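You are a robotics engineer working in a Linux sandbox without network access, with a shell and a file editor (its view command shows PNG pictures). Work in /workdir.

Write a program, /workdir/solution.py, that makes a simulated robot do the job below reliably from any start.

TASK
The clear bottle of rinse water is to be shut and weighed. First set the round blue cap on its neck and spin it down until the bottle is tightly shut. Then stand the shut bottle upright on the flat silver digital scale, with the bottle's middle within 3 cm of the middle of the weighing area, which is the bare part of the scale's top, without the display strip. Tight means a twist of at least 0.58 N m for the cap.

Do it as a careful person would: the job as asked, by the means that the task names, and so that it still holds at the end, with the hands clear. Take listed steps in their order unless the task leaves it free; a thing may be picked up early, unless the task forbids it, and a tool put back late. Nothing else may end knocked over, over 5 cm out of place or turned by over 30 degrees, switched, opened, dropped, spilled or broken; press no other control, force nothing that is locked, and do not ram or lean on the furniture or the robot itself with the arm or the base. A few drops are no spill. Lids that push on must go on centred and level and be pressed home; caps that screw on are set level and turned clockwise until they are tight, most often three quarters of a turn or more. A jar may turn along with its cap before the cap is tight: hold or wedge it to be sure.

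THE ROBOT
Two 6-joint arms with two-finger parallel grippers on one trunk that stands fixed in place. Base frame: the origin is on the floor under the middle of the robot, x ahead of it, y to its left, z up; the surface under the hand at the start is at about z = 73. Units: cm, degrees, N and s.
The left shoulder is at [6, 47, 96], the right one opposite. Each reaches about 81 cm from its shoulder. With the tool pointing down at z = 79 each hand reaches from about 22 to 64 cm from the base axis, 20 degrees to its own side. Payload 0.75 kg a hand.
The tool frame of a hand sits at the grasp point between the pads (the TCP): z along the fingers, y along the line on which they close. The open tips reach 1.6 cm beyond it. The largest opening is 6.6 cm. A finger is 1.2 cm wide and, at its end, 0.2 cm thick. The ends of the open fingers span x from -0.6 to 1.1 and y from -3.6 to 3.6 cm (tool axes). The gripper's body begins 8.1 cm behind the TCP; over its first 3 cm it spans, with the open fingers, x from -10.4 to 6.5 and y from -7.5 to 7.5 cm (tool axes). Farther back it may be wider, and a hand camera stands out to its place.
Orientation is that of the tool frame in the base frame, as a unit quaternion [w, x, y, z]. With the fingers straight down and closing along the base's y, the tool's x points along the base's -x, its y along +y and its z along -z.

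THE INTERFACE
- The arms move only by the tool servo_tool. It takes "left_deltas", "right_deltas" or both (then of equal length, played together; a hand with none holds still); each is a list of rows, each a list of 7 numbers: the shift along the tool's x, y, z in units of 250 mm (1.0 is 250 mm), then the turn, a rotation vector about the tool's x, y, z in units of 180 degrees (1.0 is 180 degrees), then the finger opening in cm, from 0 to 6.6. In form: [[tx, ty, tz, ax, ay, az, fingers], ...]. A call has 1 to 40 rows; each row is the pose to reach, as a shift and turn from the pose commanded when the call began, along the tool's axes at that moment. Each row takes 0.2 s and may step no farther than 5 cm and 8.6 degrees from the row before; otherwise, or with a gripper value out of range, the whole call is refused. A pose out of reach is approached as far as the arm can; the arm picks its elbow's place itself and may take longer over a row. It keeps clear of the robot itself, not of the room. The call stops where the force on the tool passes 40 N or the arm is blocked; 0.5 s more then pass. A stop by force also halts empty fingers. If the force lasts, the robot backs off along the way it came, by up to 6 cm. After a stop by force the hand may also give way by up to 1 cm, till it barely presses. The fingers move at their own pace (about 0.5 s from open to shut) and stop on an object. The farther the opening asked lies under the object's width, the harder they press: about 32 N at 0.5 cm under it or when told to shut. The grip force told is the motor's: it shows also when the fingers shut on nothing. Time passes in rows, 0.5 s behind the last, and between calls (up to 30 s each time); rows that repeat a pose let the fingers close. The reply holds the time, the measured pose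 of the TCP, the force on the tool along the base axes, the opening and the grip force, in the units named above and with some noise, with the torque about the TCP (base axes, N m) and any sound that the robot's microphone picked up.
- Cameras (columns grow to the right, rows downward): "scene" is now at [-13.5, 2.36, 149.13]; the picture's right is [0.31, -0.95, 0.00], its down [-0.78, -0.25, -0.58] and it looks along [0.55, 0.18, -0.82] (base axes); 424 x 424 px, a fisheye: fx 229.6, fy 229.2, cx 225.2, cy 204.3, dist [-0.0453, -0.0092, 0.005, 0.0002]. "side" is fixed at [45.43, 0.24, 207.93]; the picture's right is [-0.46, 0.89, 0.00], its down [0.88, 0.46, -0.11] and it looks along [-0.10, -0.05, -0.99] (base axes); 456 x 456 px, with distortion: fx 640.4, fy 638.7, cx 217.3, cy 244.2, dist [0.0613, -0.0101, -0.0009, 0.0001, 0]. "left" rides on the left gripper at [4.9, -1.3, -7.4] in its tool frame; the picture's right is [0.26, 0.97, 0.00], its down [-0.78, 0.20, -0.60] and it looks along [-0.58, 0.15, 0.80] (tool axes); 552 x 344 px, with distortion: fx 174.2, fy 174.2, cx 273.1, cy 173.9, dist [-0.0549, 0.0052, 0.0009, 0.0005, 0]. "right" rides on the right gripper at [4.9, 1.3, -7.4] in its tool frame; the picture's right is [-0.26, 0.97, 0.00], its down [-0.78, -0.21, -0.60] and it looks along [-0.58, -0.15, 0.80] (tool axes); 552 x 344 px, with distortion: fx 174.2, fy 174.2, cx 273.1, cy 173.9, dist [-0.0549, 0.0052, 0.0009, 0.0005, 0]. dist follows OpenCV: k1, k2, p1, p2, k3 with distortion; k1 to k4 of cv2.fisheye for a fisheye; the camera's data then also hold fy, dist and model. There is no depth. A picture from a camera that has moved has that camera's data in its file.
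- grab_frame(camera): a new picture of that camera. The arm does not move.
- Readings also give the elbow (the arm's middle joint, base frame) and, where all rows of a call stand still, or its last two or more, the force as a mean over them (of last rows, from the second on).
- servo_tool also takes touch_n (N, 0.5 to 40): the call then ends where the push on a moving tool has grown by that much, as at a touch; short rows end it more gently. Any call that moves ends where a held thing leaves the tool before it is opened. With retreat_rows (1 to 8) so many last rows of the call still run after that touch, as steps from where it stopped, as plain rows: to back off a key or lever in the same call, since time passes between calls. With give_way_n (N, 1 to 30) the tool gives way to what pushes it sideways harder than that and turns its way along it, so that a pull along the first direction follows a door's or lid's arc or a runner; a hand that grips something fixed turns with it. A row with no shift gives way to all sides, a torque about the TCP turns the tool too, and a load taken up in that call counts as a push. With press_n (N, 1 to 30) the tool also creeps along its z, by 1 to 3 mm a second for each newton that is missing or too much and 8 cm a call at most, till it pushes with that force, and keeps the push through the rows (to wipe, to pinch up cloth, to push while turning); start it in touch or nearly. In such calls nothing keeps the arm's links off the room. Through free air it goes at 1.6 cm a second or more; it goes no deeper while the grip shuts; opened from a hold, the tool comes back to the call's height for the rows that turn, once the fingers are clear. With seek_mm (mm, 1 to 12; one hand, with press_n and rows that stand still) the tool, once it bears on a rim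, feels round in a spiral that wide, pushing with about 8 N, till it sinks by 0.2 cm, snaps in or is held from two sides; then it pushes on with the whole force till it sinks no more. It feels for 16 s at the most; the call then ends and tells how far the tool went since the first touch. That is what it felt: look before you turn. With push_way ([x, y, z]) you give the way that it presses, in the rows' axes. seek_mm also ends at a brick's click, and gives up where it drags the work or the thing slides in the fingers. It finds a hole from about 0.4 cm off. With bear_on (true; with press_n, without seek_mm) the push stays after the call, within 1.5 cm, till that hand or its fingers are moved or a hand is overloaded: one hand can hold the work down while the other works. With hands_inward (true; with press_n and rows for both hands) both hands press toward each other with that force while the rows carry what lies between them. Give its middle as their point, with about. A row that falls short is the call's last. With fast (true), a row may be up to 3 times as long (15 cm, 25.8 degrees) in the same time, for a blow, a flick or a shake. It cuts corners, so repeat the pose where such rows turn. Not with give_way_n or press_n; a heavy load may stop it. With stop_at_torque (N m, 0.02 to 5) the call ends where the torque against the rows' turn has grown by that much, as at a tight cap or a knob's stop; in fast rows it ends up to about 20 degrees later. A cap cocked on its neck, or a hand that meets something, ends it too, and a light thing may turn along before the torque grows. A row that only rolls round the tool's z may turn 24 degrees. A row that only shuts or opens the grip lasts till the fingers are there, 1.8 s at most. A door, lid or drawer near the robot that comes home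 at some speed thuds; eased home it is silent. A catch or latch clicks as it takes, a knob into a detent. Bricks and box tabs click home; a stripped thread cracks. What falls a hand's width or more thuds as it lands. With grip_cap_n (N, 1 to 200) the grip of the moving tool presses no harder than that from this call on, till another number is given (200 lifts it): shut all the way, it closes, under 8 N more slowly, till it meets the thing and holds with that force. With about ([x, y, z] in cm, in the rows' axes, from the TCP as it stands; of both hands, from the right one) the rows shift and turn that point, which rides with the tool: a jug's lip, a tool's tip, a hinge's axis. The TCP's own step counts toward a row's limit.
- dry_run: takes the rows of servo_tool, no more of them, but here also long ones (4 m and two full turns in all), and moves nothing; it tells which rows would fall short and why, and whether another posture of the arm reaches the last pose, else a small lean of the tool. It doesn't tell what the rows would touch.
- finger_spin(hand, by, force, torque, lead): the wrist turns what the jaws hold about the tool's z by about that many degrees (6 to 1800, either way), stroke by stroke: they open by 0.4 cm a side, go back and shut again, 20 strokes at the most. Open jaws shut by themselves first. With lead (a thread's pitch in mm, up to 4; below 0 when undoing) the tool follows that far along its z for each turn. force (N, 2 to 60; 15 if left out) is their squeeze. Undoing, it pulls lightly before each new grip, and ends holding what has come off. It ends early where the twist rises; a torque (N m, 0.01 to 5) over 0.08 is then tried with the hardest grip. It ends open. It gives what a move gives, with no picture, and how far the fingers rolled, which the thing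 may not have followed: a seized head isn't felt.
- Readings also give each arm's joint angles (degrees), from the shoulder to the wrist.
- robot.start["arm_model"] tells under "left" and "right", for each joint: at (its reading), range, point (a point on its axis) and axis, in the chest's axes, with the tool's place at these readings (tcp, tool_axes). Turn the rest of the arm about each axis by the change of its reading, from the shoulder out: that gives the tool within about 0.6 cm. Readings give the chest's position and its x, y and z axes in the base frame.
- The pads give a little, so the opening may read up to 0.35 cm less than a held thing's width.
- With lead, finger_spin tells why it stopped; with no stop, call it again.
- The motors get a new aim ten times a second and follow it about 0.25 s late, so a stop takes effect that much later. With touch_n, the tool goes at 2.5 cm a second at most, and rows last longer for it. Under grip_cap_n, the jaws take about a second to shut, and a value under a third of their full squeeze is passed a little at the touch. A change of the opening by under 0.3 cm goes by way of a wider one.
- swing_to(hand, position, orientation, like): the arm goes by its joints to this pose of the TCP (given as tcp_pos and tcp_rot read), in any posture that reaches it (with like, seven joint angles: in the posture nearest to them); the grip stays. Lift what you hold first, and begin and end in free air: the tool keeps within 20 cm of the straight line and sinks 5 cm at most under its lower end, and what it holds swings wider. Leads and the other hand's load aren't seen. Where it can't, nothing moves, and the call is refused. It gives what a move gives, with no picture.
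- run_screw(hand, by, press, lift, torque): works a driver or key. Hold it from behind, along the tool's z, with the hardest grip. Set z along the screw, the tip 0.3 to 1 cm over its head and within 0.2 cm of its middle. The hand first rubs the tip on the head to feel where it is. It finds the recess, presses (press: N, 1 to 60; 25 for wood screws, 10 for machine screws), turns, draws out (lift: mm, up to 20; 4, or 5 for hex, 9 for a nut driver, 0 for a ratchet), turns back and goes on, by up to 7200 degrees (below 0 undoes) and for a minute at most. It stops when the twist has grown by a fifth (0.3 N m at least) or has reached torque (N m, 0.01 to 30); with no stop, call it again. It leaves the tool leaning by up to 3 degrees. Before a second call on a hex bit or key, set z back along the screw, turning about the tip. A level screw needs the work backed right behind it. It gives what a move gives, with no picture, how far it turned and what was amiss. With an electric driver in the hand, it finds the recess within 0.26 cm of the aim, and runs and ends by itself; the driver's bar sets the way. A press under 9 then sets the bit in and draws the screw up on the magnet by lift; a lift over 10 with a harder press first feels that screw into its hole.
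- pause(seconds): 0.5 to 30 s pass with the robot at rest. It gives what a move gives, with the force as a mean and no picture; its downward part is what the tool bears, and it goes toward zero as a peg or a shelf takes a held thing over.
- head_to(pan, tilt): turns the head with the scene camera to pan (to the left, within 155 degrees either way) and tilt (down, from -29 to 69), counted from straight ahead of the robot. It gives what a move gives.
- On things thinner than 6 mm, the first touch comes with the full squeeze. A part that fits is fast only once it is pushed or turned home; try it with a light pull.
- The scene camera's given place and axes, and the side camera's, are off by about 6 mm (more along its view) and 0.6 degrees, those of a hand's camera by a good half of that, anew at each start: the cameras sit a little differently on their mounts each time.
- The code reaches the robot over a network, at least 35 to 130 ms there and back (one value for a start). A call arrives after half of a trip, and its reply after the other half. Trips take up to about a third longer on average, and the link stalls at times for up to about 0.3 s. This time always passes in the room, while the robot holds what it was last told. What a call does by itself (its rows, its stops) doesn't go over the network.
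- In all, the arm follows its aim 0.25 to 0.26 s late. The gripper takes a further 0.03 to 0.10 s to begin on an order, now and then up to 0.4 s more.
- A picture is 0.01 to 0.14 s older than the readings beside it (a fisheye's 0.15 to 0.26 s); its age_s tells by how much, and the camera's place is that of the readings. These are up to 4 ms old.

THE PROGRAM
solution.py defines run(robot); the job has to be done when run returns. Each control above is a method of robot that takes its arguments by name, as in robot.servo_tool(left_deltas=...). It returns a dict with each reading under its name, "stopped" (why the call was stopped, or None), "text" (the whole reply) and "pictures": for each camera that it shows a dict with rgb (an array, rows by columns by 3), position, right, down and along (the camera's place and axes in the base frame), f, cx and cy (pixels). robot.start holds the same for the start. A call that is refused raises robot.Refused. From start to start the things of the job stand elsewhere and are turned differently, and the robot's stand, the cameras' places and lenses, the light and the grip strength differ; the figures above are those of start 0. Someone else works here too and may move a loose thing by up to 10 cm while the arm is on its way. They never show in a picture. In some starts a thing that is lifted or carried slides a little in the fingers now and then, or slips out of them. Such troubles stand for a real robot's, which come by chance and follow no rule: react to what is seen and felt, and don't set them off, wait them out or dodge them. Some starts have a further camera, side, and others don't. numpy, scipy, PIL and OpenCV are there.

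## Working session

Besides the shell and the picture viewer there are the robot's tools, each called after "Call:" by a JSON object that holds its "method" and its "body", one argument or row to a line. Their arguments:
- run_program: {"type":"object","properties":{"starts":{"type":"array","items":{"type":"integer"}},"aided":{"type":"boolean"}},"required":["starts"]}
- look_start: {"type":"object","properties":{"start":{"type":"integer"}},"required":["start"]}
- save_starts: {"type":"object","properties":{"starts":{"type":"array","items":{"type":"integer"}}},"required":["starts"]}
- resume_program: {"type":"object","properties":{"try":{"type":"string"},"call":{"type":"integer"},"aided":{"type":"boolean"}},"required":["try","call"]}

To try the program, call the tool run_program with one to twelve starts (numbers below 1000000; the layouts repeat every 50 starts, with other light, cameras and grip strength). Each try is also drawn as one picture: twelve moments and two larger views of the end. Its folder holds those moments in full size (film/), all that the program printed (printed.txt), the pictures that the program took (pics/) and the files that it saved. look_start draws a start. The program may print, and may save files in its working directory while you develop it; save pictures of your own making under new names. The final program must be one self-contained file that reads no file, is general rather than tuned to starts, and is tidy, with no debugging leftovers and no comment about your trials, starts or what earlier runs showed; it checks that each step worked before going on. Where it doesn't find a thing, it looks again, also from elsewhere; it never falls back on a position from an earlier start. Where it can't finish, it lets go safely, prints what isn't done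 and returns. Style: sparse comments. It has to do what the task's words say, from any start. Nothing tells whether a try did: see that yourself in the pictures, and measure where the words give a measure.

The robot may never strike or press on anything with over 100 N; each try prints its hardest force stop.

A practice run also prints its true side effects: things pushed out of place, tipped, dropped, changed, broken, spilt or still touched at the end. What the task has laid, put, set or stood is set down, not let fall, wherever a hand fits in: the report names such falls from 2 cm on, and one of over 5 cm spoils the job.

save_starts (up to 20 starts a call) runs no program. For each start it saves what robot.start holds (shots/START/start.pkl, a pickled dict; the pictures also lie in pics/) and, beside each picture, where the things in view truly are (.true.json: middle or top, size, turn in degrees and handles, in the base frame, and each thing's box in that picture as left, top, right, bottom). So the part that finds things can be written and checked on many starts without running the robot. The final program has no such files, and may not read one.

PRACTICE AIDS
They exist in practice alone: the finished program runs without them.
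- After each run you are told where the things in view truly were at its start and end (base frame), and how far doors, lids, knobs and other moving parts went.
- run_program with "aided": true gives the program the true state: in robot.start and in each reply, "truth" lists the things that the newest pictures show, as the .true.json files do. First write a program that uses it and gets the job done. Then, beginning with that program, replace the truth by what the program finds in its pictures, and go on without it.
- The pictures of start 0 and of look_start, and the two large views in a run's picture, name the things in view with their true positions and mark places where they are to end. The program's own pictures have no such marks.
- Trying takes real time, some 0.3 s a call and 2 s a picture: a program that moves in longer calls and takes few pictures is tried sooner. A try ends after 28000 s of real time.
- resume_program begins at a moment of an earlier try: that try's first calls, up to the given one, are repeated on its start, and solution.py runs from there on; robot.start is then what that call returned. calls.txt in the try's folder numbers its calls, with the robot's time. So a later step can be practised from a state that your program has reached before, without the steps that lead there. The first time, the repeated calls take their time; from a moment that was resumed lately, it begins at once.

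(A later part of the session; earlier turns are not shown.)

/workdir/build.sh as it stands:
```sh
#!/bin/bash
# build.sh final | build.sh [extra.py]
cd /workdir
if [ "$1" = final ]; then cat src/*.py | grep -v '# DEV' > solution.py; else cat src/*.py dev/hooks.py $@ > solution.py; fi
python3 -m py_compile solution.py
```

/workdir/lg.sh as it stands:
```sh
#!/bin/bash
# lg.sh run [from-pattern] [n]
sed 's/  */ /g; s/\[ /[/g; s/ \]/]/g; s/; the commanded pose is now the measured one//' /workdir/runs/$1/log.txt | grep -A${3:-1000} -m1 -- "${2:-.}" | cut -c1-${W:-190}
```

```bash
cd /workdir; python3 rep.py 033 | cut -c1-240; python3 dev/t22.py 033 0 | cut -c1-110; ./build.sh final; awk 'length>120' solution.py; grep -n -E "log\(|truth|dbg|DEV|pickle|open\(" solution.py; grep -n "#" solution.py; python3 -m pyflakes solution.py 2>/dev/null
```

```text
== 033_start8 SLIP#44; 
   !!  #44 t70.3 l [40.33 4.31 89.51] j6 -0.9 F  the left arm stopped in row 14 (left hand): the held thing left the tool; the commanded pose is now th ['T[40.2, 30.0, 74.3] y-66.0 t0 T[46.6, 2.9, 79.8] y163.0 t0']
   ; SWING#51; hold 6.54 31.5; on 86.54; 430.6 [0. 0.54 0.72 0.75 0.79 0.91 0.92 1.06] rw 6.52; slid -0.53 1.0; slid -0.53 1.0; slid -0.53 1.0; slid -0.51 0.99 off centre [-0.43 -0.1 12.9] [0.06 0.2 12.9]
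== 033_start41 hold 6.58 30.3; tilt -10.14; on 87.11; 581.1 [0. 0.55 0.68 0.7 0.84 0.85 1.] rw 6.56 off centre [-0.59 -0.02 12.9] [0.21 -0.27 12.9]
== 033_start43 hold 6.55 32.1; on 86.5; 425.9 [0. 0.55 0.64 0.79 0.9 1.01] rw 6.55 off centre [-0.55 0.09 12.9] [0.24 0.21 12.9]
== 033_start44 hold 6.55 30.3; on 86.48; 412.4 [0. 0.66 0.7 0.9 0.95] rw 6.47 off centre [-0.29 0.14 12.9] [0.42 -0.2 12.9]
== 033_start49 hold 6.56 29.8; on 86.45; 429.0 [0. 0.52 0.78 0.84 0.96 1.07] rw 6.51 off centre [0.98 -0.05 12.9] [0.43 0.5 12.9]
== 033_start858 hold 6.55 33.2; on 86.44; 507.2 [0. 0.58 0.68 0.83 1.03] rw 6.55 off centre [-0.3 0.06 12.9] [0.2 -0.2 12.9]
== 033_start1572 hold 6.57 29.9; tilt -6.57; on 86.86; 414.8 [0. 0.6 0.68 0.8 1.03 1.13] rw 6.54; SWING#131; slid -0.55 0.81; slid -0.57 0.81; slid -0.58 0.86; slid -0.64 0.77 off centre [-0.92 0.27 12.9] [0.65 -0.76 12.9]
== 033_start1885 hold 6.56 29.0; on 86.4; 414.3 [0. 0.52 0.59 0.78 0.59 0.94 1.01] rw 6.48; SWING#144 off centre [0.68 -0.73 12.9] [0.12 0.09 12.9]
47.4 r other 69 open 033_start49 p60 F19 [0.8 1.  1.4 0.1]
55.2 l other 73 open 033_start1885 p70 F26 [0.4 1.3 1.4 1.4 0.4 0. ]
55.8 r other 62 open 033_start41 p65 F24 [ 0.5  1.   1.   2.   1.2 -0. ]
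57.0 r other 62 open 033_start44 p60 F25 [0.7 1.4 1.4 2.  1.4 0.1]
58.0 r other 53 shut 033_start1885 p65 F25 [0.8 0.8 1.5 3.3 3.4 3.5]
58.2 r other 52 shut 033_start858 p65 F27 [0.5 0.6 1.3 1.3 1.6 3.4]
58.5 r other 51 shut 033_start41 p65 F25 [0.7 1.1 1.2 1.7 3.6 3.2]
59.6 r other 52 shut 033_start49 p60 F26 [0.7 1.1 1.1 1.8 1.8 1.6]
60.2 r other 52 shut 033_start8 p60 F28 [0.3 1.4 1.3 1.5 3.5 3.2]
60.3 r other 51 shut 033_start43 p60 F27 [0.1 0.5 1.3 1.2 1.4 3.3]
60.5 r other 51 shut 033_start44 p60 F25 [0.7 1.4 1.4 1.6 3.5 3.8]
61.2 l other 72 open 033_start1572 p55 F29 [0.2 1.3 1.3 1.6 0.2]
62.0 r other 62 open 033_start43 p55 F29 [ 0.4  0.9  0.9  1.3  0.5 -0.1]
63.7 r other 60 open 033_start8 p20 F26 [0.  1.1 1.1 1.3 1.  0.1]
64.9 l other 70 open 033_start8 p20 F26 [-0.   0.9  0.9  3.1] now the measured one
64.9 l other 70 open 033_start858 p20 F27 [0.  0.9 0.7 1.9 2.  1.5]
65.8 r other 51 shut 033_start1572 p20 F28 [0.4 1.2 1.2 1.5 3.3 3.6]
240:    flat = np.log(patch.flatten(patch.view.grey) + 15)
295:    pale = np.log(gaussian_filter(view.rgb.min(2), 0.7) + 10)
318:    flat = np.log(sample(view.grey, view.project(grid)) + 10)
338:    r, g, b = (np.log(gaussian_filter(patch.flatten(view.rgb[..., c]), 0.8) + 10) for c in range(3))
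339:    usual, brightest = np.log(np.percentile(view.rgb[..., 1], (50, 99.7)) + 10)
17:# Any nearer, a level hand would meet the robot's own platform.
19:# Any farther from its shoulder, an arm drags the bottle instead of lifting it.
22:# Twists as the wrist reads them: its friction adds to what the cap gets.
29:# The inner and the outer straight edge of a finger, in tool axes, y counted from its pad.
591:                # The friction is taken up first, or the load would sag as it sets off.
596:            # Near full stretch, friction alone can read as a force over the limit; a slower pace lessens it.
705:# The height is that of the rim or of the cap's middle; the width is what the fingers close on.
799:            # The hand stays short of what stands behind the scale.
1032:            # Only downward from here: a joint that reverses would throw the press sideways.
1067:                # A cap that binds this early sits askew.
```

```bash
cd /workdir; W=150 ./lg.sh 033_start41 "^held" 48 | grep -v -E "^(note|see|scale|move|margins)"; echo; W=150 ./lg.sh 033_start858 "^cap on" 40 | grep -E "pic|torque"
```

```text
held [0.21 0.02 0.68] 0.38 0.84
 #47 t68.1 l [35.52 29.77 93.91] j6 60.9 F [0.6, -0.3, -8.8] Mz -0.02 w 4.48 30.7 | 6.56 -0.06 16.1 
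 #48 t71.1 l [34.75 7.14 93.85] j6 130.2 F [-11.0, 16.5, -3.9] Mz -0.03 w 4.48 31.1 | 6.56 -0.08 16.2 
#49 pic left T[34.2, 7.0, 93.2] y-25.0 t0 T[34.3, 4.5, 79.8] y108.0 t0
held [0.18 -0.1 0.64] -0.6 1.0
 #50 t73.4 l [34.95 4.64 91.43] j6 131.4 F [-8.6, 13.2, 0.3] Mz -0.06 w 4.48 31.1 | 6.56 -0.06 17.7 
#51 pic left T[34.4, 4.5, 90.6] y-25.0 t1 T[34.3, 4.6, 79.8] y108.0 t0
held [0.18 -0.08 0.6] -0.29 1.0
 #52 t75.1 l [34.9 4.69 89.83] j6 132.0 F [-0.7, 3.6, 3.9] Mz 0.01 w 4.48 31.2 | 6.56 -0.04 17.3 
#53 pic left T[34.3, 4.5, 89.0] y-25.0 t0 T[34.4, 4.6, 79.8] y108.0 t0
held [0.16 -0.08 0.67] -0.62 1.0
 #54 t77.4 l [34.83 4.69 88.72] j6 131.6 F [2.5, -5.5, 9.2] Mz 0.02 w 4.48 31.0 | 6.56 -0.04 15.5 
 #55 t88.1 l {'press_n': 8, 'seek_mm': 5} [35.03 4.67 87.7] j6 131.1 F [-3.8, 6.2, -1.7] Mz 0.0 w 4.48 30.7 | 6.56 -0.11 15.2 stopped in row 10 (left 
#56 pic left T[34.4, 4.4, 86.9] y-27.0 t10 T[34.5, 4.6, 79.8] y108.0 t0
held [0.27 -0.07 0.59] -10.14 1.0
cap on? 87.11
 #57 t89.2 l [35.02 4.67 87.7] j6 131.1 F [3.3, -6.0, -4.5] Mz 0.01 w 4.48 30.2 | 6.56 -0.01 15.1 
 #58 t91.0 l [35.05 4.69 87.72] j6 131.1 F [-2.6, 4.1, -1.6] Mz -0.04 w 5.96 0.1 | 6.56 -0.08 17.0 
#59 pic left T[34.4, 4.5, 87.0] y-27.0 t9 T[34.5, 4.6, 79.8] y108.0 t0
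cap at [35.06 4.52 87.1] [0.01 -0.17 -0.63] 0.96
 #60 t92.1 l [35.21 4.35 88.84] j6 131.8 F [-8.9, 15.1, -2.1] Mz 0.05 w 5.96 0.1 | 6.56 -0.09 15.4 
 #61 t92.9 l [35.1 4.52 88.53] j6 131.8 F [2.4, -1.6, 4.6] Mz 0.04 w 5.96 0.0 | 6.56 -0.06 17.7 
 #62 t93.7 l [35.07 4.51 88.04] j6 131.6 F [1.1, -3.0, 5.8] Mz 0.01 w 5.96 0.1 | 6.56 -0.11 17.1 
 #63 t95.2 l [35.01 4.5 87.95] j6 131.4 F [0.9, -2.4, 5.3] Mz -0.01 w 4.46 31.2 | 6.56 0.02 15.4 
 #64 t95.9 l [35.03 4.48 87.88] j6 131.4 F [-9.9, 14.7, 1.2] Mz 0.08 w 4.46 31.6 | 6.56 0.08 15.3 
 #65 t102.5 l {'stop_at_torque': 0.25} [35.05 4.75 87.62] j6 21.6 F [-3.5, 4.4, 7.9] Mz 0.03 w 4.46 31.1 | 6.56 -0.18 16.6 
 #66 t103.3 l [35.05 4.76 87.69] j6 21.3 F [-9.2, 12.3, -2.8] Mz -0.02 w 4.46 31.2 | 6.56 -0.13 16.6 
 #67 t104.7 l [35.08 4.77 87.7] j6 21.3 F [-3.0, 4.8, -1.3] Mz -0.02 w 5.96 0.0 | 6.56 -0.1 16.9 
#68 pic left T[34.7, 4.5, 86.3] y-136.0 t0 T[34.7, 4.5, 79.8] y108.0 t0
cap at [35.15 4.84 86.56] [0.07 0.07 -1.14] 1.0
 #69 t108.7 l [35.15 4.94 87.16] j6 131.2 F [7.7, -10.8, -4.7] Mz -0.03 w 5.96 0.0 | 6.56 -0.08 15.4 
 #70 t109.5 l [35.09 4.88 87.38] j6 131.8 F [1.0, 0.2, -7.2] Mz 0.02 w 5.96 0.1 | 6.56 -0.1 15.4 
 #71 t111.0 l [35.17 4.91 87.57] j6 132.0 F [1.3, 0.5, -2.4] Mz -0.03 w 4.58 31.0 | 6.56 0.0 16.4 
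 #72 t111.8 l [35.18 4.92 87.6] j6 132.0 F [-1.9, 5.5, 2.1] Mz 0.01 w 4.58 30.8 | 6.56 -0.01 16.9 
 #73 t117.1 l {'stop_at_torque': 0.25} [35.24 4.76 87.44] j6 23.0 F [-1.4, 1.5, 0.5] Mz 0.15 w 4.58 30.2 | 6.56 -0.04 15.2 
 #74 t117.9 l [35.23 4.75 87.44] j6 22.9 F [-6.9, 9.0, -1.1] Mz -0.02 w 4.58 31.0 | 6.56 -0.1 15.9 
 #75 t118.8 l [35.23 4.81 87.53] j6 22.9 F [-6.5, 8.3, -4.1] Mz -0.01 w 6.0 0.1 | 6.56 0.01 14.9 
#76 pic left T[34.5, 4.7, 86.3] y115.0 t0 T[34.5, 4.7, 79.8] y108.0 t0
cap at [34.99 5.03 86.49] [-0.24 0.22 -1.04] 1.0
 #77 t123.1 l [34.99 4.94 87.41] j6 131.7 F [5.6, -8.1, -5.2] Mz -0.05 w 6.0 0.0 | 6.56 0.08 16.0 

#83 pic left T[35.5, 4.4, 86.3] y0.0 t0 T[35.4, 4.4, 79.8] y158.0 t0
 #88 t157.1 l {'stop_at_torque': 0.25} [35.74 4.3 87.58] j6 20.0 F [-8.0, 12.9, -0.4] Mz 0.09 w 4.45 33.0 | 6.55 -0.04 17.0 
#91 pic left T[35.4, 4.5, 86.3] y-110.0 t0 T[35.4, 4.5, 79.8] y158.0 t0
 #96 t173.3 l {'stop_at_torque': 0.25} [35.71 4.44 87.38] j6 19.8 F [0.6, 0.1, 1.3] Mz 0.14 w 4.58 33.0 | 6.55 -0.02 15.2 
#99 pic left T[35.3, 4.7, 86.2] y141.0 t0 T[35.3, 4.7, 79.8] y158.0 t0
 #105 t190.5 l {'stop_at_torque': 0.25} [35.63 4.51 87.28] j6 19.2 F [8.3, -11.3, 6.9] Mz 0.11 w 4.53 33.2 | 6.55 0.1 16.7 
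#108 pic left T[35.2, 4.7, 86.1] y34.0 t0 T[35.2, 4.7, 79.8] y158.0 t0
```

Call:
{"method": "run_program", "body": {
  "starts": [4043,4141,4208,4322,4435,4501,4613,4717,4826,4931,5037,5148]
}}

```text
start 4043: the program ran to its end; ended at 241 s after 145 calls; force stops 0; side effects: none; picture: runs/034_start4043/film.png
truly, at the start (base frame, cm): lab bottle middle [47.2, -0.8, 79.8], turned -28.0 degrees; digital scale pan top [47.1, -16.0, 74.8], turned -90.0 degrees; digital scale tare button middle [36.7, -21.5, 74.9], slid to -0.0 (shut 0.0, open 0.2); digital scale middle [45.3, -16.0, 73.9], turned -90.0 degrees; cap middle [39.0, 18.0, 74.3], turned -90.0 degrees; glass tube middle [75.5, -21.4, 95.5], turned -90.0 degrees; glass tube middle [62.8, -5.8, 78.8], turned -90.0 degrees; glass tube middle [75.5, -24.2, 95.5], turned -90.0 degrees; glass tube middle [75.5, -18.5, 95.5], turned -90.0 degrees; glass tube middle [75.5, -27.0, 95.5], turned -90.0 degrees; reject pot middle [64.3, -30.0, 77.3], turned -90.0 degrees; glass tube middle [75.5, -15.7, 95.5], turned -90.0 degrees; glass tube middle [75.5, -12.8, 95.5], turned -90.0 degrees; glass tube middle [75.5, -10.0, 95.5], turned -90.0 degrees; glass tube middle [78.5, -21.4, 95.5], turned -90.0 degrees; glass tube middle [78.6, -24.2, 95.5], turned -90.0 degrees
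truly, at the end (base frame, cm): lab bottle middle [46.4, -16.1, 81.6], turned -36.0 degrees; digital scale pan top [47.1, -16.0, 74.8], turned -90.0 degrees; cap middle [46.4, -16.1, 87.7], turned -125.0 degrees; digital scale tare button middle [36.7, -21.5, 74.9], slid to -0.0 (shut 0.0, open 0.2); reset button middle [60.0, -50.0, 79.8], slid to -0.0 (shut 0.0, open 0.4); digital scale middle [45.3, -16.0, 73.9], turned -90.0 degrees; reject pot middle [64.3, -30.0, 77.3], turned -90.0 degrees; lint-free wipe middle [62.5, 33.7, 73.1], its own corners [[55.2, 41.6, 73.1], [54.8, 26.8, 73.2], [69.5, 26.1, 73.1], [69.9, 40.8, 73.1]], 100% lying open; pipette comb middle [60.0, 59.0, 81.5], turned -90.0 degrees; main switch middle [68.2, -50.5, 80.4], turned to 90.0 degrees (shut 0.0, open 90.0); glass tube middle [75.5, -27.0, 95.5], turned -90.0 degrees; glass tube middle [75.5, -24.2, 95.5], turned -90.0 degrees; glass tube middle [75.5, -21.4, 95.5], turned -90.0 degrees; hex key middle [61.8, 15.0, 73.2], turned -70.0 degrees; glass tube middle [75.5, -18.5, 95.5], turned -90.0 degrees; glass tube middle [78.5, -27.0, 95.5], turned -90.0 degrees
truly, parts that move: digital scale tare button slides from 0 (shut) to 2 (open) mm: -0 at the start, -0 to -0 on the way, -0 at the end; reset button slides from 0 (shut) to 4 (open) mm: -0 at the start, -0 to -0 on the way, -0 at the end; feed button slides from 0 (shut) to 4 (open) mm: -0 at the start, -0 to -0 on the way, -0 at the end; main switch turns from 0 (shut) to 90 (open) degrees: 90 at the start, 90 to 90 on the way, 90 at the end; middle left machine door turns from 0 (shut) to 100 (open) degrees: 0 at the start, 0 to 0 on the way, 0 at the end; far left machine door turns from 0 (shut) to 100 (open) degrees: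 0 at the start, 0 to 0 on the way, 0 at the end

start 4141: the program ran to its end; ended at 247 s after 165 calls; force stops 0; side effects: none; picture: runs/034_start4141/film.png
truly, at the start (base frame, cm): lab bottle middle [41.2, -3.9, 79.8], turned 97.0 degrees; digital scale pan top [43.0, -21.0, 74.8], turned -90.0 degrees; cap middle [34.0, 13.0, 74.3], turned -90.0 degrees; digital scale tare button middle [32.6, -26.5, 74.9], slid to -0.0 (shut 0.0, open 0.2); digital scale middle [41.2, -21.0, 73.9], turned -90.0 degrees; glass tube middle [58.7, -3.6, 78.8], turned -90.0 degrees; hex key middle [57.7, 10.0, 73.2], turned -70.0 degrees; glass tube middle [58.7, -10.8, 78.8], turned -90.0 degrees; glass tube middle [70.5, -20.7, 95.5], turned -90.0 degrees; glass tube middle [70.5, -23.5, 95.5], turned -90.0 degrees; glass tube middle [70.5, -17.8, 95.5], turned -90.0 degrees; glass tube middle [70.5, -26.4, 95.5], turned -90.0 degrees; glass tube middle [70.5, -15.0, 95.5], turned -90.0 degrees; glass tube middle [70.5, -29.2, 95.5], turned -90.0 degrees; glass tube middle [70.3, 7.4, 101.0], turned -90.0 degrees; glass tube middle [70.3, 10.2, 101.0], turned -90.0 degrees
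truly, at the end (base frame, cm): lab bottle middle [42.5, -21.7, 81.6], turned 84.0 degrees; digital scale pan top [43.0, -21.0, 74.8], turned -90.0 degrees; cap middle [42.5, -21.7, 87.7], turned -128.0 degrees; digital scale tare button middle [32.6, -26.5, 74.9], slid to -0.0 (shut 0.0, open 0.2); digital scale middle [41.2, -21.0, 73.9], turned -90.0 degrees; reset button middle [55.0, -55.0, 79.8], slid to -0.0 (shut 0.0, open 0.4); reject pot middle [60.2, -35.0, 77.3], turned -90.0 degrees; pipette comb middle [55.0, 54.0, 81.5], turned -90.0 degrees; glass tube middle [70.5, -32.0, 95.5], turned -90.0 degrees; lint-free wipe middle [57.5, 28.7, 73.1], its own corners [[50.2, 36.6, 73.1], [49.8, 21.8, 73.2], [64.5, 21.1, 73.1], [64.9, 35.8, 73.1]], 100% lying open; glass tube middle [70.5, -29.2, 95.5], turned -90.0 degrees; feed button middle [55.0, -61.0, 79.8], slid to -0.0 (shut 0.0, open 0.4); glass tube middle [70.5, -26.4, 95.5], turned -90.0 degrees; glass tube middle [70.5, -23.5, 95.5], turned -90.0 degrees; main switch middle [63.2, -55.5, 80.4], turned to 90.0 degrees (shut 0.0, open 90.0); glass tube middle [73.5, -32.0, 95.5], turned -90.0 degrees
truly, parts that move: digital scale tare button slides from 0 (shut) to 2 (open) mm: -0 at the start, -0 to -0 on the way, -0 at the end; feed button slides from 0 (shut) to 4 (open) mm: -0 at the start, -0 to -0 on the way, -0 at the end; main switch turns from 0 (shut) to 90 (open) degrees: 90 at the start, 90 to 90 on the way, 90 at the end; far left machine door turns from 0 (shut) to 100 (open) degrees: 0 at the start, 0 to 0 on the way, 0 at the end; reset button slides from 0 (shut) to 4 (open) mm: -0 at the start, -0 to -0 on the way, -0 at the end
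Setback: the bottle has slid in the fingers

start 4208: the program ran to its end; ended at 287 s after 171 calls; force stops 0; side effects: none; picture: runs/034_start4208/film.png
truly, at the start (base frame, cm): lab bottle middle [54.2, 3.4, 79.8], turned 169.0 degrees; digital scale pan top [51.4, -26.0, 74.8], turned -90.0 degrees; digital scale tare button middle [41.0, -31.5, 74.9], slid to -0.0 (shut 0.0, open 0.2); digital scale middle [49.6, -26.0, 73.9], turned -90.0 degrees; cap middle [39.0, 8.0, 74.3], turned -90.0 degrees; glass tube middle [67.1, -15.8, 78.8], turned -90.0 degrees; glass tube middle [67.1, -8.6, 78.8], turned -90.0 degrees; glass tube middle [75.5, -20.0, 95.5], turned -90.0 degrees; glass tube middle [75.5, -22.8, 95.5], turned -90.0 degrees; glass tube middle [75.5, -25.7, 95.5], turned -90.0 degrees; glass tube middle [75.3, -11.8, 101.0], turned -90.0 degrees; glass tube middle [75.5, -28.5, 95.5], turned -90.0 degrees; blue tube stand middle [67.1, -16.0, 75.5], turned -90.0 degrees; glass tube middle [75.3, -9.0, 101.0], turned -90.0 degrees; glass tube middle [75.5, -31.4, 95.5], turned -90.0 degrees; glass tube middle [75.3, -6.2, 101.0], turned -90.0 degrees
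truly, at the end (base frame, cm): lab bottle middle [50.9, -26.2, 81.6], turned 120.0 degrees; digital scale pan top [51.4, -26.0, 74.8], turned -90.0 degrees; cap middle [50.9, -26.2, 87.7], turned -113.0 degrees; digital scale tare button middle [41.0, -31.5, 74.9], slid to -0.0 (shut 0.0, open 0.2); digital scale middle [49.6, -26.0, 73.9], turned -90.0 degrees; pipette comb middle [60.0, 49.0, 81.5], turned -90.0 degrees; reset button middle [60.0, -60.0, 79.8], slid to -0.0 (shut 0.0, open 0.4); reject pot middle [68.5, -40.0, 77.3], turned -90.0 degrees; glass tube middle [75.5, -37.0, 95.5], turned -90.0 degrees; lint-free wipe middle [62.5, 23.7, 73.1], its own corners [[55.2, 31.6, 73.1], [54.8, 16.8, 73.2], [69.5, 16.1, 73.1], [69.9, 30.8, 73.1]], 100% lying open; glass tube middle [75.5, -34.2, 95.5], turned -90.0 degrees; glass tube middle [75.5, -31.4, 95.5], turned -90.0 degrees; glass tube middle [75.5, -28.5, 95.5], turned -90.0 degrees; glass tube middle [75.5, -25.7, 95.5], turned -90.0 degrees; glass tube middle [67.1, -15.8, 78.8], turned -90.0 degrees; glass tube middle [75.5, -22.8, 95.5], turned -90.0 degrees
truly, parts that move: digital scale tare button slides from 0 (shut) to 2 (open) mm: -0 at the start, -0 to -0 on the way, -0 at the end; middle left machine door turns from 0 (shut) to 100 (open) degrees: 0 at the start, 0 to 0 on the way, 0 at the end; far left machine door turns from 0 (shut) to 100 (open) degrees: 0 at the start, 0 to 0 on the way, 0 at the end; main switch turns from 0 (shut) to 90 (open) degrees: 90 at the start, 90 to 90 on the way, 90 at the end; reset button slides from 0 (shut) to 4 (open) mm: -0 at the start, -0 to -0 on the way, -0 at the end

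start 4322: the program ran to its end; ended at 272 s after 173 calls; force stops 0; side effects: none; picture: runs/034_start4322/film.png
truly, at the start (base frame, cm): lab bottle middle [53.2, 7.3, 79.8], turned -13.0 degrees; digital scale pan top [56.1, -16.0, 74.8], turned -90.0 degrees; cap middle [44.0, 18.0, 74.3], turned -90.0 degrees; digital scale tare button middle [45.7, -21.5, 74.9], slid to -0.0 (shut 0.0, open 0.2); digital scale middle [54.3, -16.0, 73.9], turned -90.0 degrees; glass tube middle [80.3, 15.2, 101.0], turned -90.0 degrees; lint-free wipe middle [67.5, 33.7, 73.1], its own corners [[60.2, 41.6, 73.1], [59.8, 26.8, 73.2], [74.5, 26.1, 73.1], [74.9, 40.8, 73.1]], 100% lying open
truly, at the end (base frame, cm): lab bottle middle [55.3, -16.0, 81.6], turned -50.0 degrees; digital scale pan top [56.1, -16.0, 74.8], turned -90.0 degrees; digital scale tare button middle [45.7, -21.5, 74.9], slid to -0.0 (shut 0.0, open 0.2); cap middle [55.3, -16.0, 87.7], turned 139.0 degrees; reset button middle [65.0, -50.0, 79.8], slid to -0.0 (shut 0.0, open 0.4); digital scale middle [54.3, -16.0, 73.9], turned -90.0 degrees; lint-free wipe middle [67.5, 33.7, 73.1], its own corners [[60.2, 41.6, 73.1], [59.8, 26.8, 73.2], [74.5, 26.1, 73.1], [74.9, 40.8, 73.1]], 100% lying open; pipette comb middle [65.0, 59.0, 81.5], turned -90.0 degrees; main switch middle [73.2, -50.5, 80.4], turned to 90.0 degrees (shut 0.0, open 90.0); reject pot middle [73.3, -30.0, 77.3], turned -90.0 degrees; glass tube middle [80.5, -27.0, 95.5], turned -90.0 degrees; glass tube middle [80.5, -24.2, 95.5], turned -90.0 degrees; lift switch middle [65.0, -69.0, 80.5], turned to 0.0 degrees (shut 0.0, open 60.0); glass tube middle [80.5, -21.4, 95.5], turned -90.0 degrees
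truly, parts that move: digital scale tare button slides from 0 (shut) to 2 (open) mm: -0 at the start, -0 to -0 on the way, -0 at the end; reset button slides from 0 (shut) to 4 (open) mm: -0 at the start, -0 to -0 on the way, -0 at the end; main switch turns from 0 (shut) to 90 (open) degrees: 90 at the start, 90 to 90 on the way, 90 at the end; middle left machine door turns from 0 (shut) to 100 (open) degrees: 0 at the start, 0 to 0 on the way, 0 at the end; far left machine door turns from 0 (shut) to 100 (open) degrees: 0 at the start, 0 to 0 on the way, 0 at the end; lift switch turns from 0 (shut) to 60 (open) degrees: 0 at the start, 0 to 0 on the way, 0 at the end

start 4435: the program ran to its end; ended at 296 s after 182 calls; force stops 0; side effects: none; picture: runs/034_start4435/film.png
truly, at the start (base frame, cm): lab bottle middle [48.3, 12.2, 79.8], turned 130.0 degrees; digital scale pan top [44.3, -21.2, 74.8], turned -90.0 degrees; digital scale middle [42.5, -21.2, 73.9], turned -90.0 degrees; digital scale tare button middle [33.9, -26.7, 74.9], slid to -0.0 (shut 0.0, open 0.2); cap middle [39.0, 18.0, 74.3], turned -90.0 degrees; glass tube middle [60.0, -11.0, 78.8], turned -90.0 degrees; glass tube middle [60.0, -3.8, 78.8], turned -90.0 degrees; blue tube stand middle [60.0, -11.2, 75.5], turned -90.0 degrees; hex key middle [59.0, 9.8, 73.2], turned -70.0 degrees; glass tube middle [75.5, -10.0, 95.5], turned -90.0 degrees; glass tube middle [75.5, -12.8, 95.5], turned -90.0 degrees; glass tube middle [75.5, -15.7, 95.5], turned -90.0 degrees; glass tube middle [75.3, -1.8, 101.0], turned -90.0 degrees; glass tube middle [75.3, 15.2, 101.0], turned -90.0 degrees; glass tube middle [75.5, -18.5, 95.5], turned -90.0 degrees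; glass tube middle [75.3, 1.0, 101.0], turned -90.0 degrees
truly, at the end (base frame, cm): lab bottle middle [44.2, -20.8, 81.6], turned 87.0 degrees; digital scale pan top [44.3, -21.2, 74.8], turned -90.0 degrees; cap middle [44.2, -20.8, 87.7], turned -112.0 degrees; digital scale tare button middle [33.9, -26.7, 74.9], slid to -0.0 (shut 0.0, open 0.2); digital scale middle [42.5, -21.2, 73.9], turned -90.0 degrees; reject pot middle [61.5, -35.2, 77.3], turned -90.0 degrees; lint-free wipe middle [62.5, 33.7, 73.1], its own corners [[55.2, 41.6, 73.1], [54.8, 26.9, 73.2], [69.5, 26.1, 73.1], [69.9, 40.8, 73.1]], 100% lying open; pipette comb middle [60.0, 59.0, 81.5], turned -90.0 degrees; glass tube middle [60.0, -11.0, 78.8], turned -90.0 degrees; swap button middle [60.0, -62.0, 79.8], slid to -0.0 (shut 0.0, open 0.4); glass tube middle [75.5, -27.0, 95.5], turned -90.0 degrees; glass tube middle [75.5, -24.2, 95.5], turned -90.0 degrees; blue tube stand middle [60.0, -11.2, 75.5], turned -90.0 degrees; glass tube middle [75.5, -21.3, 95.5], turned -90.0 degrees; glass tube middle [75.5, -18.5, 95.5], turned -90.0 degrees; glass tube middle [78.6, -27.0, 95.5], turned -90.0 degrees
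truly, parts that move: digital scale tare button slides from 0 (shut) to 2 (open) mm: -0 at the start, -0 to -0 on the way, -0 at the end; main switch turns from 0 (shut) to 90 (open) degrees: 90 at the start, 90 to 90 on the way, 90 at the end; middle left machine door turns from 0 (shut) to 100 (open) degrees: 0 at the start, 0 to 0 on the way, 0 at the end; far left machine door turns from 0 (shut) to 100 (open) degrees: 0 at the start, 0 to 0 on the way, 0 at the end; reset button slides from 0 (shut) to 4 (open) mm: -0 at the start, -0 to -0 on the way, -0 at the end; feed button slides from 0 (shut) to 4 (open) mm: -0 at the start, -0 to -0 on the way, -0 at the end; swap button slides from 0 (shut) to 4 (open) mm: -0 at the start, -0 to -0 on the way, -0 at the end

start 4501: the program ran to its end; ended at 200 s after 129 calls; force stops 0; side effects: none; picture: runs/034_start4501/film.png
truly, at the start (base frame, cm): lab bottle middle [34.4, 2.5, 79.8], turned 99.0 degrees; digital scale pan top [48.3, -21.0, 74.8], turned -90.0 degrees; cap middle [39.0, 13.0, 74.3], turned -90.0 degrees; digital scale tare button middle [37.9, -26.5, 74.9], slid to -0.0 (shut 0.0, open 0.2); digital scale middle [46.5, -21.0, 73.9], turned -90.0 degrees; hex key middle [63.0, 10.0, 73.2], turned -70.0 degrees; glass tube middle [64.0, -3.6, 78.8], turned -90.0 degrees; glass tube middle [64.0, -10.8, 78.8], turned -90.0 degrees; glass tube middle [75.3, 10.2, 101.0], turned -90.0 degrees; lint-free wipe middle [62.5, 28.7, 73.1], its own corners [[55.2, 36.6, 73.1], [54.8, 21.8, 73.2], [69.5, 21.1, 73.1], [69.9, 35.8, 73.1]], 100% lying open; glass tube middle [75.3, 7.4, 101.0], turned -90.0 degrees; glass tube middle [75.3, 4.5, 101.0], turned -90.0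 degrees; glass tube middle [75.3, -6.8, 101.0], turned -90.0 degrees; glass tube middle [75.3, 1.7, 101.0], turned -90.0 degrees; glass tube middle [75.5, -15.0, 95.5], turned -90.0 degrees; glass tube middle [75.5, -17.8, 95.5], turned -90.0 degrees
truly, at the end (base frame, cm): lab bottle middle [47.7, -21.1, 81.6], turned 72.0 degrees; digital scale pan top [48.3, -21.0, 74.8], turned -90.0 degrees; cap middle [47.7, -21.1, 87.7], turned -168.0 degrees; digital scale tare button middle [37.9, -26.5, 74.9], slid to -0.0 (shut 0.0, open 0.2); digital scale middle [46.5, -21.0, 73.9], turned -90.0 degrees; pipette comb middle [60.0, 54.0, 81.5], turned -90.0 degrees; reject pot middle [65.5, -35.0, 77.3], turned -90.0 degrees; lint-free wipe middle [62.5, 28.7, 73.1], its own corners [[55.2, 36.6, 73.1], [54.8, 21.8, 73.2], [69.5, 21.1, 73.1], [69.9, 35.8, 73.1]], 100% lying open; feed button middle [60.0, -61.0, 79.8], slid to -0.0 (shut 0.0, open 0.4); glass tube middle [75.5, -32.0, 95.5], turned -90.0 degrees; glass tube middle [75.5, -29.2, 95.5], turned -90.0 degrees; glass tube middle [75.5, -26.4, 95.5], turned -90.0 degrees; glass tube middle [75.5, -23.5, 95.5], turned -90.0 degrees; main switch middle [68.2, -55.5, 80.4], turned to 90.0 degrees (shut 0.0, open 90.0); glass tube middle [64.0, -10.8, 78.8], turned -90.0 degrees; glass tube middle [75.5, -20.7, 95.5], turned -90.0 degrees
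truly, parts that move: digital scale tare button slides from 0 (shut) to 2 (open) mm: -0 at the start, -0 to -0 on the way, -0 at the end; main switch turns from 0 (shut) to 90 (open) degrees: 90 at the start, 90 to 90 on the way, 90 at the end; middle left machine door turns from 0 (shut) to 100 (open) degrees: 0 at the start, 0 to 0 on the way, 0 at the end; far left machine door turns from 0 (shut) to 100 (open) degrees: 0 at the start, 0 to 0 on the way, 0 at the end; reset button slides from 0 (shut) to 4 (open) mm: -0 at the start, -0 to -0 on the way, -0 at the end; feed button slides from 0 (shut) to 4 (open) mm: -0 at the start, -0 to -0 on the way, -0 at the end

start 4613: the program ran to its end; ended at 236 s after 149 calls; force stops 0; side effects: none; picture: runs/034_start4613/film.png
truly, at the start (base frame, cm): lab bottle middle [27.0, 2.4, 79.8], turned 169.0 degrees; digital scale pan top [39.3, -25.3, 74.8], turned -90.0 degrees; cap middle [34.0, 13.0, 74.3], turned -90.0 degrees; glass tube middle [55.0, -15.1, 78.8], turned -90.0 degrees; digital scale middle [37.5, -25.3, 73.9], turned -90.0 degrees; glass tube middle [55.0, -7.9, 78.8], turned -90.0 degrees; digital scale tare button middle [28.9, -30.8, 74.9], slid to -0.0 (shut 0.0, open 0.2); glass tube middle [70.5, -20.7, 95.5], turned -90.0 degrees; glass tube middle [70.5, -23.5, 95.5], turned -90.0 degrees; glass tube middle [70.5, -17.8, 95.5], turned -90.0 degrees; blue tube stand middle [55.0, -15.3, 75.5], turned -90.0 degrees; glass tube middle [70.5, -26.3, 95.5], turned -90.0 degrees; glass tube middle [70.5, -15.0, 95.5], turned -90.0 degrees; glass tube middle [70.5, -29.2, 95.5], turned -90.0 degrees; glass tube middle [70.5, -32.0, 95.5], turned -90.0 degrees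; glass tube middle [70.3, -6.8, 101.0], turned -90.0 degrees
truly, at the end (base frame, cm): lab bottle middle [39.2, -24.9, 81.6], turned 132.0 degrees; digital scale pan top [39.3, -25.3, 74.8], turned -90.0 degrees; cap middle [39.2, -24.9, 87.7], turned -156.0 degrees; digital scale tare button middle [28.9, -30.8, 74.9], slid to -0.0 (shut 0.0, open 0.2); digital scale middle [37.5, -25.3, 73.9], turned -90.0 degrees; reject pot middle [56.5, -39.3, 77.3], turned -90.0 degrees; pipette comb middle [55.0, 54.0, 81.5], turned -90.0 degrees; reset button middle [55.0, -55.0, 79.8], slid to -0.0 (shut 0.0, open 0.4); glass tube middle [55.0, -15.1, 78.8], turned -90.0 degrees; lint-free wipe middle [57.5, 28.7, 73.1], its own corners [[50.2, 36.6, 73.1], [49.8, 21.9, 73.2], [64.5, 21.1, 73.1], [64.9, 35.8, 73.1]], 100% lying open; glass tube middle [70.5, -32.0, 95.5], turned -90.0 degrees; glass tube middle [70.5, -29.2, 95.5], turned -90.0 degrees; glass tube middle [70.5, -26.3, 95.5], turned -90.0 degrees; blue tube stand middle [55.0, -15.3, 75.5], turned -90.0 degrees; feed button middle [55.0, -61.0, 79.8], slid to -0.0 (shut 0.0, open 0.4); glass tube middle [70.5, -23.5, 95.5], turned -90.0 degrees
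truly, parts that move: digital scale tare button slides from 0 (shut) to 2 (open) mm: -0 at the start, -0 to -0 on the way, -0 at the end; feed button slides from 0 (shut) to 4 (open) mm: -0 at the start, -0 to -0 on the way, -0 at the end; reset button slides from 0 (shut) to 4 (open) mm: -0 at the start, -0 to -0 on the way, -0 at the end; main switch turns from 0 (shut) to 90 (open) degrees: 90 at the start, 90 to 90 on the way, 90 at the end; middle left machine door turns from 0 (shut) to 100 (open) degrees: 0 at the start, 0 to 0 on the way, 0 at the end; far left machine door turns from 0 (shut) to 100 (open) degrees: 0 at the start, 0 to 0 on the way, 0 at the end

start 4717: the program ran to its end; ended at 250 s after 149 calls; force stops 0; side effects: none; picture: runs/034_start4717/film.png
truly, at the start (base frame, cm): lab bottle middle [40.3, -0.2, 79.8], turned 30.0 degrees; digital scale pan top [55.3, -21.0, 74.8], turned -90.0 degrees; digital scale tare button middle [44.9, -26.5, 74.9], slid to -0.0 (shut 0.0, open 0.2); cap middle [44.0, 13.0, 74.3], turned -90.0 degrees; digital scale middle [53.5, -21.0, 73.9], turned -90.0 degrees
truly, at the end (base frame, cm): lab bottle middle [55.1, -20.8, 81.6], turned 7.0 degrees; digital scale pan top [55.3, -21.0, 74.8], turned -90.0 degrees; cap middle [55.1, -20.8, 87.7], turned -135.0 degrees; digital scale tare button middle [44.9, -26.5, 74.9], slid to -0.0 (shut 0.0, open 0.2); digital scale middle [53.5, -21.0, 73.9], turned -90.0 degrees; pipette comb middle [65.0, 54.0, 81.5], turned -90.0 degrees; reset button middle [65.0, -55.0, 79.8], slid to -0.0 (shut 0.0, open 0.4); lint-free wipe middle [67.5, 28.7, 73.1], its own corners [[60.2, 36.6, 73.1], [59.8, 21.9, 73.2], [74.5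, 21.1, 73.1], [74.9, 35.8, 73.1]], 100% lying open; reject pot middle [72.5, -35.0, 77.3], turned -90.0 degrees; glass tube middle [80.5, -32.0, 95.5], turned -90.0 degrees; glass tube middle [80.5, -29.2, 95.5], turned -90.0 degrees; glass tube middle [80.5, -26.3, 95.5], turned -90.0 degrees; glass tube middle [80.5, -23.5, 95.5], turned -90.0 degrees
truly, parts that move: digital scale tare button slides from 0 (shut) to 2 (open) mm: -0 at the start, -0 to -0 on the way, -0 at the end; feed button slides from 0 (shut) to 4 (open) mm: -0 at the start, -0 to -0 on the way, -0 at the end; swap button slides from 0 (shut) to 4 (open) mm: -0 at the start, -0 to -0 on the way, -0 at the end; middle left machine door turns from 0 (shut) to 100 (open) degrees: 0 at the start, 0 to 0 on the way, 0 at the end; far left machine door turns from 0 (shut) to 100 (open) degrees: 0 at the start, 0 to 0 on the way, 0 at the end; plate carrier turns from 0 (shut) to 180 (open) degrees: 0 at the start, 0 to 0 on the way, 0 at the end; main switch turns from 0 (shut) to 90 (open) degrees: 90 at the start, 90 to 90 on the way, 90 at the end; reset button slides from 0 (shut) to 4 (open) mm: -0 at the start, -0 to -0 on the way, -0 at the end

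start 4826: the program ran to its end; ended at 293 s after 194 calls; force stops 0; side effects: none; picture: runs/034_start4826/film.png
truly, at the start (base frame, cm): lab bottle middle [34.9, -1.9, 79.8], turned 35.0 degrees; digital scale pan top [44.3, -30.3, 74.8], turned -90.0 degrees; cap middle [39.0, 13.0, 74.3], turned -90.0 degrees; digital scale middle [42.5, -30.3, 73.9], turned -90.0 degrees; digital scale tare button middle [33.9, -35.8, 74.9], slid to -0.0 (shut 0.0, open 0.2); glass tube middle [60.0, -20.1, 78.8], turned -90.0 degrees; glass tube middle [60.0, -12.9, 78.8], turned -90.0 degrees; hex key middle [59.0, 0.7, 73.2], turned -70.0 degrees; blue tube stand middle [60.0, -20.3, 75.5], turned -90.0 degrees; glass tube middle [75.3, 7.4, 101.0], turned -90.0 degrees; glass tube middle [75.5, -23.5, 95.5], turned -90.0 degrees; glass tube middle [75.3, 10.2, 101.0], turned -90.0 degrees; glass tube middle [75.5, -20.7, 95.5], turned -90.0 degrees; glass tube middle [75.3, 4.5, 101.0], turned -90.0 degrees; glass tube middle [75.5, -26.4, 95.5], turned -90.0 degrees; glass tube middle [75.5, -17.8, 95.5], turned -90.0 degrees
truly, at the end (base frame, cm): lab bottle middle [43.7, -30.6, 81.6], turned 26.0 degrees; digital scale pan top [44.3, -30.3, 74.8], turned -90.0 degrees; cap middle [43.7, -30.6, 87.7], turned -101.0 degrees; digital scale tare button middle [33.9, -35.8, 74.9], slid to -0.0 (shut 0.0, open 0.2); digital scale middle [42.5, -30.3, 73.9], turned -90.0 degrees; reject pot middle [61.5, -44.3, 77.3], turned -90.0 degrees; glass tube middle [60.0, -20.1, 78.8], turned -90.0 degrees; pipette comb middle [60.0, 54.0, 81.5], turned -90.0 degrees; blue tube stand middle [60.0, -20.3, 75.5], turned -90.0 degrees; lint-free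 wipe middle [62.5, 28.7, 73.1], its own corners [[55.2, 36.6, 73.1], [54.8, 21.8, 73.2], [69.5, 21.1, 73.1], [69.9, 35.8, 73.1]], 100% lying open; glass tube middle [60.0, -12.9, 78.8], turned -90.0 degrees; glass tube middle [75.5, -32.0, 95.5], turned -90.0 degrees; glass tube middle [75.5, -29.2, 95.5], turned -90.0 degrees; glass tube middle [75.5, -26.4, 95.5], turned -90.0 degrees; main switch middle [68.2, -55.5, 80.4], turned to 90.0 degrees (shut 0.0, open 90.0); glass tube middle [75.5, -23.5, 95.5], turned -90.0 degrees
truly, parts that move: digital scale tare button slides from 0 (shut) to 2 (open) mm: -0 at the start, -0 to -0 on the way, -0 at the end; main switch turns from 0 (shut) to 90 (open) degrees: 90 at the start, 90 to 90 on the way, 90 at the end; middle left machine door turns from 0 (shut) to 100 (open) degrees: 0 at the start, 0 to 0 on the way, 0 at the end; far left machine door turns from 0 (shut) to 100 (open) degrees: 0 at the start, 0 to 0 on the way, 0 at the end; reset button slides from 0 (shut) to 4 (open) mm: -0 at the start, -0 to -0 on the way, -0 at the end; feed button slides from 0 (shut) to 4 (open) mm: -0 at the start, -0 to -0 on the way, -0 at the end
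Setback: the right arm stopped in row 7 (right hand): the held thing left the tool; the commanded pose is now the measured one
Setback: the bottle has slid in the fingers

start 4931: the program ran to its end; ended at 226 s after 149 calls; force stops 0; side effects: none; picture: runs/034_start4931/film.png
truly, at the start (base frame, cm): lab bottle middle [34.1, -3.0, 79.8], turned 149.0 degrees; digital scale pan top [44.3, -23.4, 74.8], turned -90.0 degrees; cap middle [39.0, 18.0, 74.3], turned -90.0 degrees; digital scale tare button middle [33.9, -28.9, 74.9], slid to -0.0 (shut 0.0, open 0.2); digital scale middle [42.5, -23.4, 73.9], turned -90.0 degrees; hex key middle [59.0, 7.6, 73.2], turned -70.0 degrees; glass tube middle [60.0, -13.2, 78.8], turned -90.0 degrees; glass tube middle [60.0, -6.0, 78.8], turned -90.0 degrees; blue tube stand middle [60.0, -13.4, 75.5], turned -90.0 degrees; glass tube middle [75.3, 12.4, 101.0], turned -90.0 degrees; glass tube middle [75.3, 15.2, 101.0], turned -90.0 degrees; glass tube middle [75.3, 9.5, 101.0], turned -90.0 degrees; glass tube middle [75.3, 6.7, 101.0], turned -90.0 degrees; glass tube middle [75.3, 3.9, 101.0], turned -90.0 degrees; glass tube middle [75.3, 1.0, 101.0], turned -90.0 degrees; lint-free wipe middle [62.5, 33.7, 73.1], its own corners [[55.2, 41.6, 73.1], [54.8, 26.9, 73.2], [69.5, 26.1, 73.1], [69.9, 40.8, 73.1]], 100% lying open
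truly, at the end (base frame, cm): lab bottle middle [43.6, -23.5, 81.6], turned 124.0 degrees; digital scale pan top [44.3, -23.4, 74.8], turned -90.0 degrees; cap middle [43.6, -23.5, 87.7], turned -131.0 degrees; digital scale tare button middle [33.9, -28.9, 74.9], slid to -0.0 (shut 0.0, open 0.2); digital scale middle [42.5, -23.4, 73.9], turned -90.0 degrees; reset button middle [60.0, -50.0, 79.8], slid to -0.0 (shut 0.0, open 0.4); reject pot middle [61.5, -37.4, 77.3], turned -90.0 degrees; feed button middle [60.0, -56.0, 79.8], slid to -0.0 (shut 0.0, open 0.4); lint-free wipe middle [62.5, 33.7, 73.1], its own corners [[55.2, 41.6, 73.1], [54.8, 26.9, 73.2], [69.5, 26.1, 73.1], [69.9, 40.8, 73.1]], 100% lying open; pipette comb middle [60.0, 59.0, 81.5], turned -90.0 degrees; glass tube middle [60.0, -13.2, 78.8], turned -90.0 degrees; main switch middle [68.2, -50.5, 80.4], turned to 90.0 degrees (shut 0.0, open 90.0); swap button middle [60.0, -62.0, 79.8], slid to -0.0 (shut 0.0, open 0.4); glass tube middle [75.5, -27.0, 95.5], turned -90.0 degrees; blue tube stand middle [60.0, -13.4, 75.5], turned -90.0 degrees; glass tube middle [75.5, -24.2, 95.5], turned -90.0 degrees
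truly, parts that move: digital scale tare button slides from 0 (shut) to 2 (open) mm: -0 at the start, -0 to -0 on the way, -0 at the end; reset button slides from 0 (shut) to 4 (open) mm: -0 at the start, -0 to -0 on the way, -0 at the end; feed button slides from 0 (shut) to 4 (open) mm: -0 at the start, -0 to -0 on the way, -0 at the end; main switch turns from 0 (shut) to 90 (open) degrees: 90 at the start, 90 to 90 on the way, 90 at the end; swap button slides from 0 (shut) to 4 (open) mm: -0 at the start, -0 to -0 on the way, -0 at the end; far left machine door turns from 0 (shut) to 100 (open) degrees: 0 at the start, 0 to 0 on the way, 0 at the end; middle left machine door turns from 0 (shut) to 100 (open) degrees: 0 at the start, 0 to 0 on the way, 0 at the end

start 5037: the program ran to its end; ended at 284 s after 176 calls; force stops 0; side effects: none; picture: runs/034_start5037/film.png
truly, at the start (base frame, cm): lab bottle middle [49.8, 14.6, 79.8], turned 180.0 degrees; digital scale pan top [51.3, -16.0, 74.8], turned -90.0 degrees; digital scale tare button middle [40.9, -21.5, 74.9], slid to -0.0 (shut 0.0, open 0.2); digital scale middle [49.5, -16.0, 73.9], turned -90.0 degrees; cap middle [39.0, 18.0, 74.3], turned -90.0 degrees; glass tube middle [67.0, -5.8, 78.8], turned -90.0 degrees; glass tube middle [67.0, 1.4, 78.8], turned -90.0 degrees; glass tube middle [75.3, -1.8, 101.0], turned -90.0 degrees; glass tube middle [75.3, 1.0, 101.0], turned -90.0 degrees; glass tube middle [75.3, 3.8, 101.0], turned -90.0 degrees; glass tube middle [75.5, -10.0, 95.5], turned -90.0 degrees; glass tube middle [75.3, 6.7, 101.0], turned -90.0 degrees; glass tube middle [75.5, -12.8, 95.5], turned -90.0 degrees; glass tube middle [75.5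, -15.7, 95.5], turned -90.0 degrees; blue tube stand middle [67.0, -6.0, 75.5], turned -90.0 degrees; glass tube middle [75.3, 9.5, 101.0], turned -90.0 degrees
truly, at the end (base frame, cm): lab bottle middle [51.0, -16.2, 81.6], turned 131.0 degrees; digital scale pan top [51.3, -16.0, 74.8], turned -90.0 degrees; cap middle [51.0, -16.2, 87.7], turned -99.0 degrees; digital scale tare button middle [40.9, -21.5, 74.9], slid to -0.0 (shut 0.0, open 0.2); reset button middle [60.0, -50.0, 79.8], slid to -0.0 (shut 0.0, open 0.4); digital scale middle [49.5, -16.0, 73.9], turned -90.0 degrees; lint-free wipe middle [62.5, 33.7, 73.1], its own corners [[55.2, 41.6, 73.1], [54.8, 26.8, 73.2], [69.5, 26.1, 73.1], [69.9, 40.8, 73.1]], 100% lying open; pipette comb middle [60.0, 59.0, 81.5], turned -90.0 degrees; main switch middle [68.2, -50.5, 80.4], turned to 90.0 degrees (shut 0.0, open 90.0); reject pot middle [68.5, -30.0, 77.3], turned -90.0 degrees; glass tube middle [75.5, -27.0, 95.5], turned -90.0 degrees; glass tube middle [75.5, -24.2, 95.5], turned -90.0 degrees; glass tube middle [75.5, -21.4, 95.5], turned -90.0 degrees; glass tube middle [75.5, -18.5, 95.5], turned -90.0 degrees; glass tube middle [78.5, -27.0, 95.5], turned -90.0 degrees; glass tube middle [78.6, -24.2, 95.5], turned -90.0 degrees
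truly, parts that move: digital scale tare button slides from 0 (shut) to 2 (open) mm: -0 at the start, -0 to -0 on the way, -0 at the end; reset button slides from 0 (shut) to 4 (open) mm: -0 at the start, -0 to -0 on the way, -0 at the end; middle left machine door turns from 0 (shut) to 100 (open) degrees: 0 at the start, 0 to 0 on the way, 0 at the end; far left machine door turns from 0 (shut) to 100 (open) degrees: 0 at the start, 0 to 0 on the way, 0 at the end; main switch turns from 0 (shut) to 90 (open) degrees: 90 at the start, 90 to 90 on the way, 90 at the end

start 5148: the program ran to its end; ended at 221 s after 147 calls; force stops 0; side effects: none; picture: runs/034_start5148/film.png
truly, at the start (base frame, cm): lab bottle middle [50.6, -19.4, 79.8], turned 54.0 degrees; digital scale pan top [44.3, -36.5, 74.8], turned -90.0 degrees; cap middle [39.0, 8.0, 74.3], turned -90.0 degrees; digital scale tare button middle [33.9, -42.0, 74.9], slid to -0.0 (shut 0.0, open 0.2); digital scale middle [42.5, -36.5, 73.9], turned -90.0 degrees; glass tube middle [60.0, -26.3, 78.8], turned -90.0 degrees; hex key middle [59.0, -5.5, 73.2], turned -70.0 degrees; glass tube middle [60.0, -19.1, 78.8], turned -90.0 degrees; blue tube stand middle [60.0, -26.5, 75.5], turned -90.0 degrees; glass tube middle [75.5, -37.0, 95.5], turned -90.0 degrees; glass tube middle [75.5, -34.2, 95.5], turned -90.0 degrees; glass tube middle [75.5, -31.3, 95.5], turned -90.0 degrees; reject pot middle [61.5, -50.4, 77.3], turned -90.0 degrees; glass tube middle [75.5, -28.5, 95.5], turned -90.0 degrees; glass tube middle [75.5, -25.7, 95.5], turned -90.0 degrees; glass tube middle [75.5, -22.8, 95.5], turned -90.0 degrees
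truly, at the end (base frame, cm): lab bottle middle [44.0, -36.8, 81.6], turned 37.0 degrees; digital scale pan top [44.3, -36.5, 74.8], turned -90.0 degrees; cap middle [44.0, -36.8, 87.7], turned -148.0 degrees; digital scale middle [42.5, -36.5, 73.9], turned -90.0 degrees; digital scale tare button middle [33.9, -42.0, 74.9], slid to -0.0 (shut 0.0, open 0.2); glass tube middle [60.0, -26.3, 78.8], turned -90.0 degrees; pipette comb middle [60.0, 49.0, 81.5], turned -90.0 degrees; blue tube stand middle [60.0, -26.5, 75.5], turned -90.0 degrees; glass tube middle [60.0, -19.1, 78.8], turned -90.0 degrees; reject pot middle [61.5, -50.4, 77.3], turned -90.0 degrees; lint-free wipe middle [62.5, 23.7, 73.1], its own corners [[55.2, 31.6, 73.1], [54.8, 16.9, 73.2], [69.5, 16.1, 73.1], [69.9, 30.8, 73.1]], 100% lying open; glass tube middle [75.5, -37.0, 95.5], turned -90.0 degrees; glass tube middle [75.5, -34.2, 95.5], turned -90.0 degrees; glass tube middle [75.5, -31.3, 95.5], turned -90.0 degrees; glass tube middle [75.5, -28.5, 95.5], turned -90.0 degrees; glass tube middle [75.5, -25.7, 95.5], turned -90.0 degrees
truly, parts that move: digital scale tare button slides from 0 (shut) to 2 (open) mm: -0 at the start, -0 to -0 on the way, -0 at the end; middle left machine door turns from 0 (shut) to 100 (open) degrees: 0 at the start, 0 to 0 on the way, 0 at the end; far left machine door turns from 0 (shut) to 100 (open) degrees: 0 at the start, 0 to 0 on the way, 0 at the end; reset button slides from 0 (shut) to 4 (open) mm: -0 at the start, -0 to -0 on the way, -0 at the end; feed button slides from 0 (shut) to 4 (open) mm: -0 at the start, -0 to -0 on the way, -0 at the end
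```

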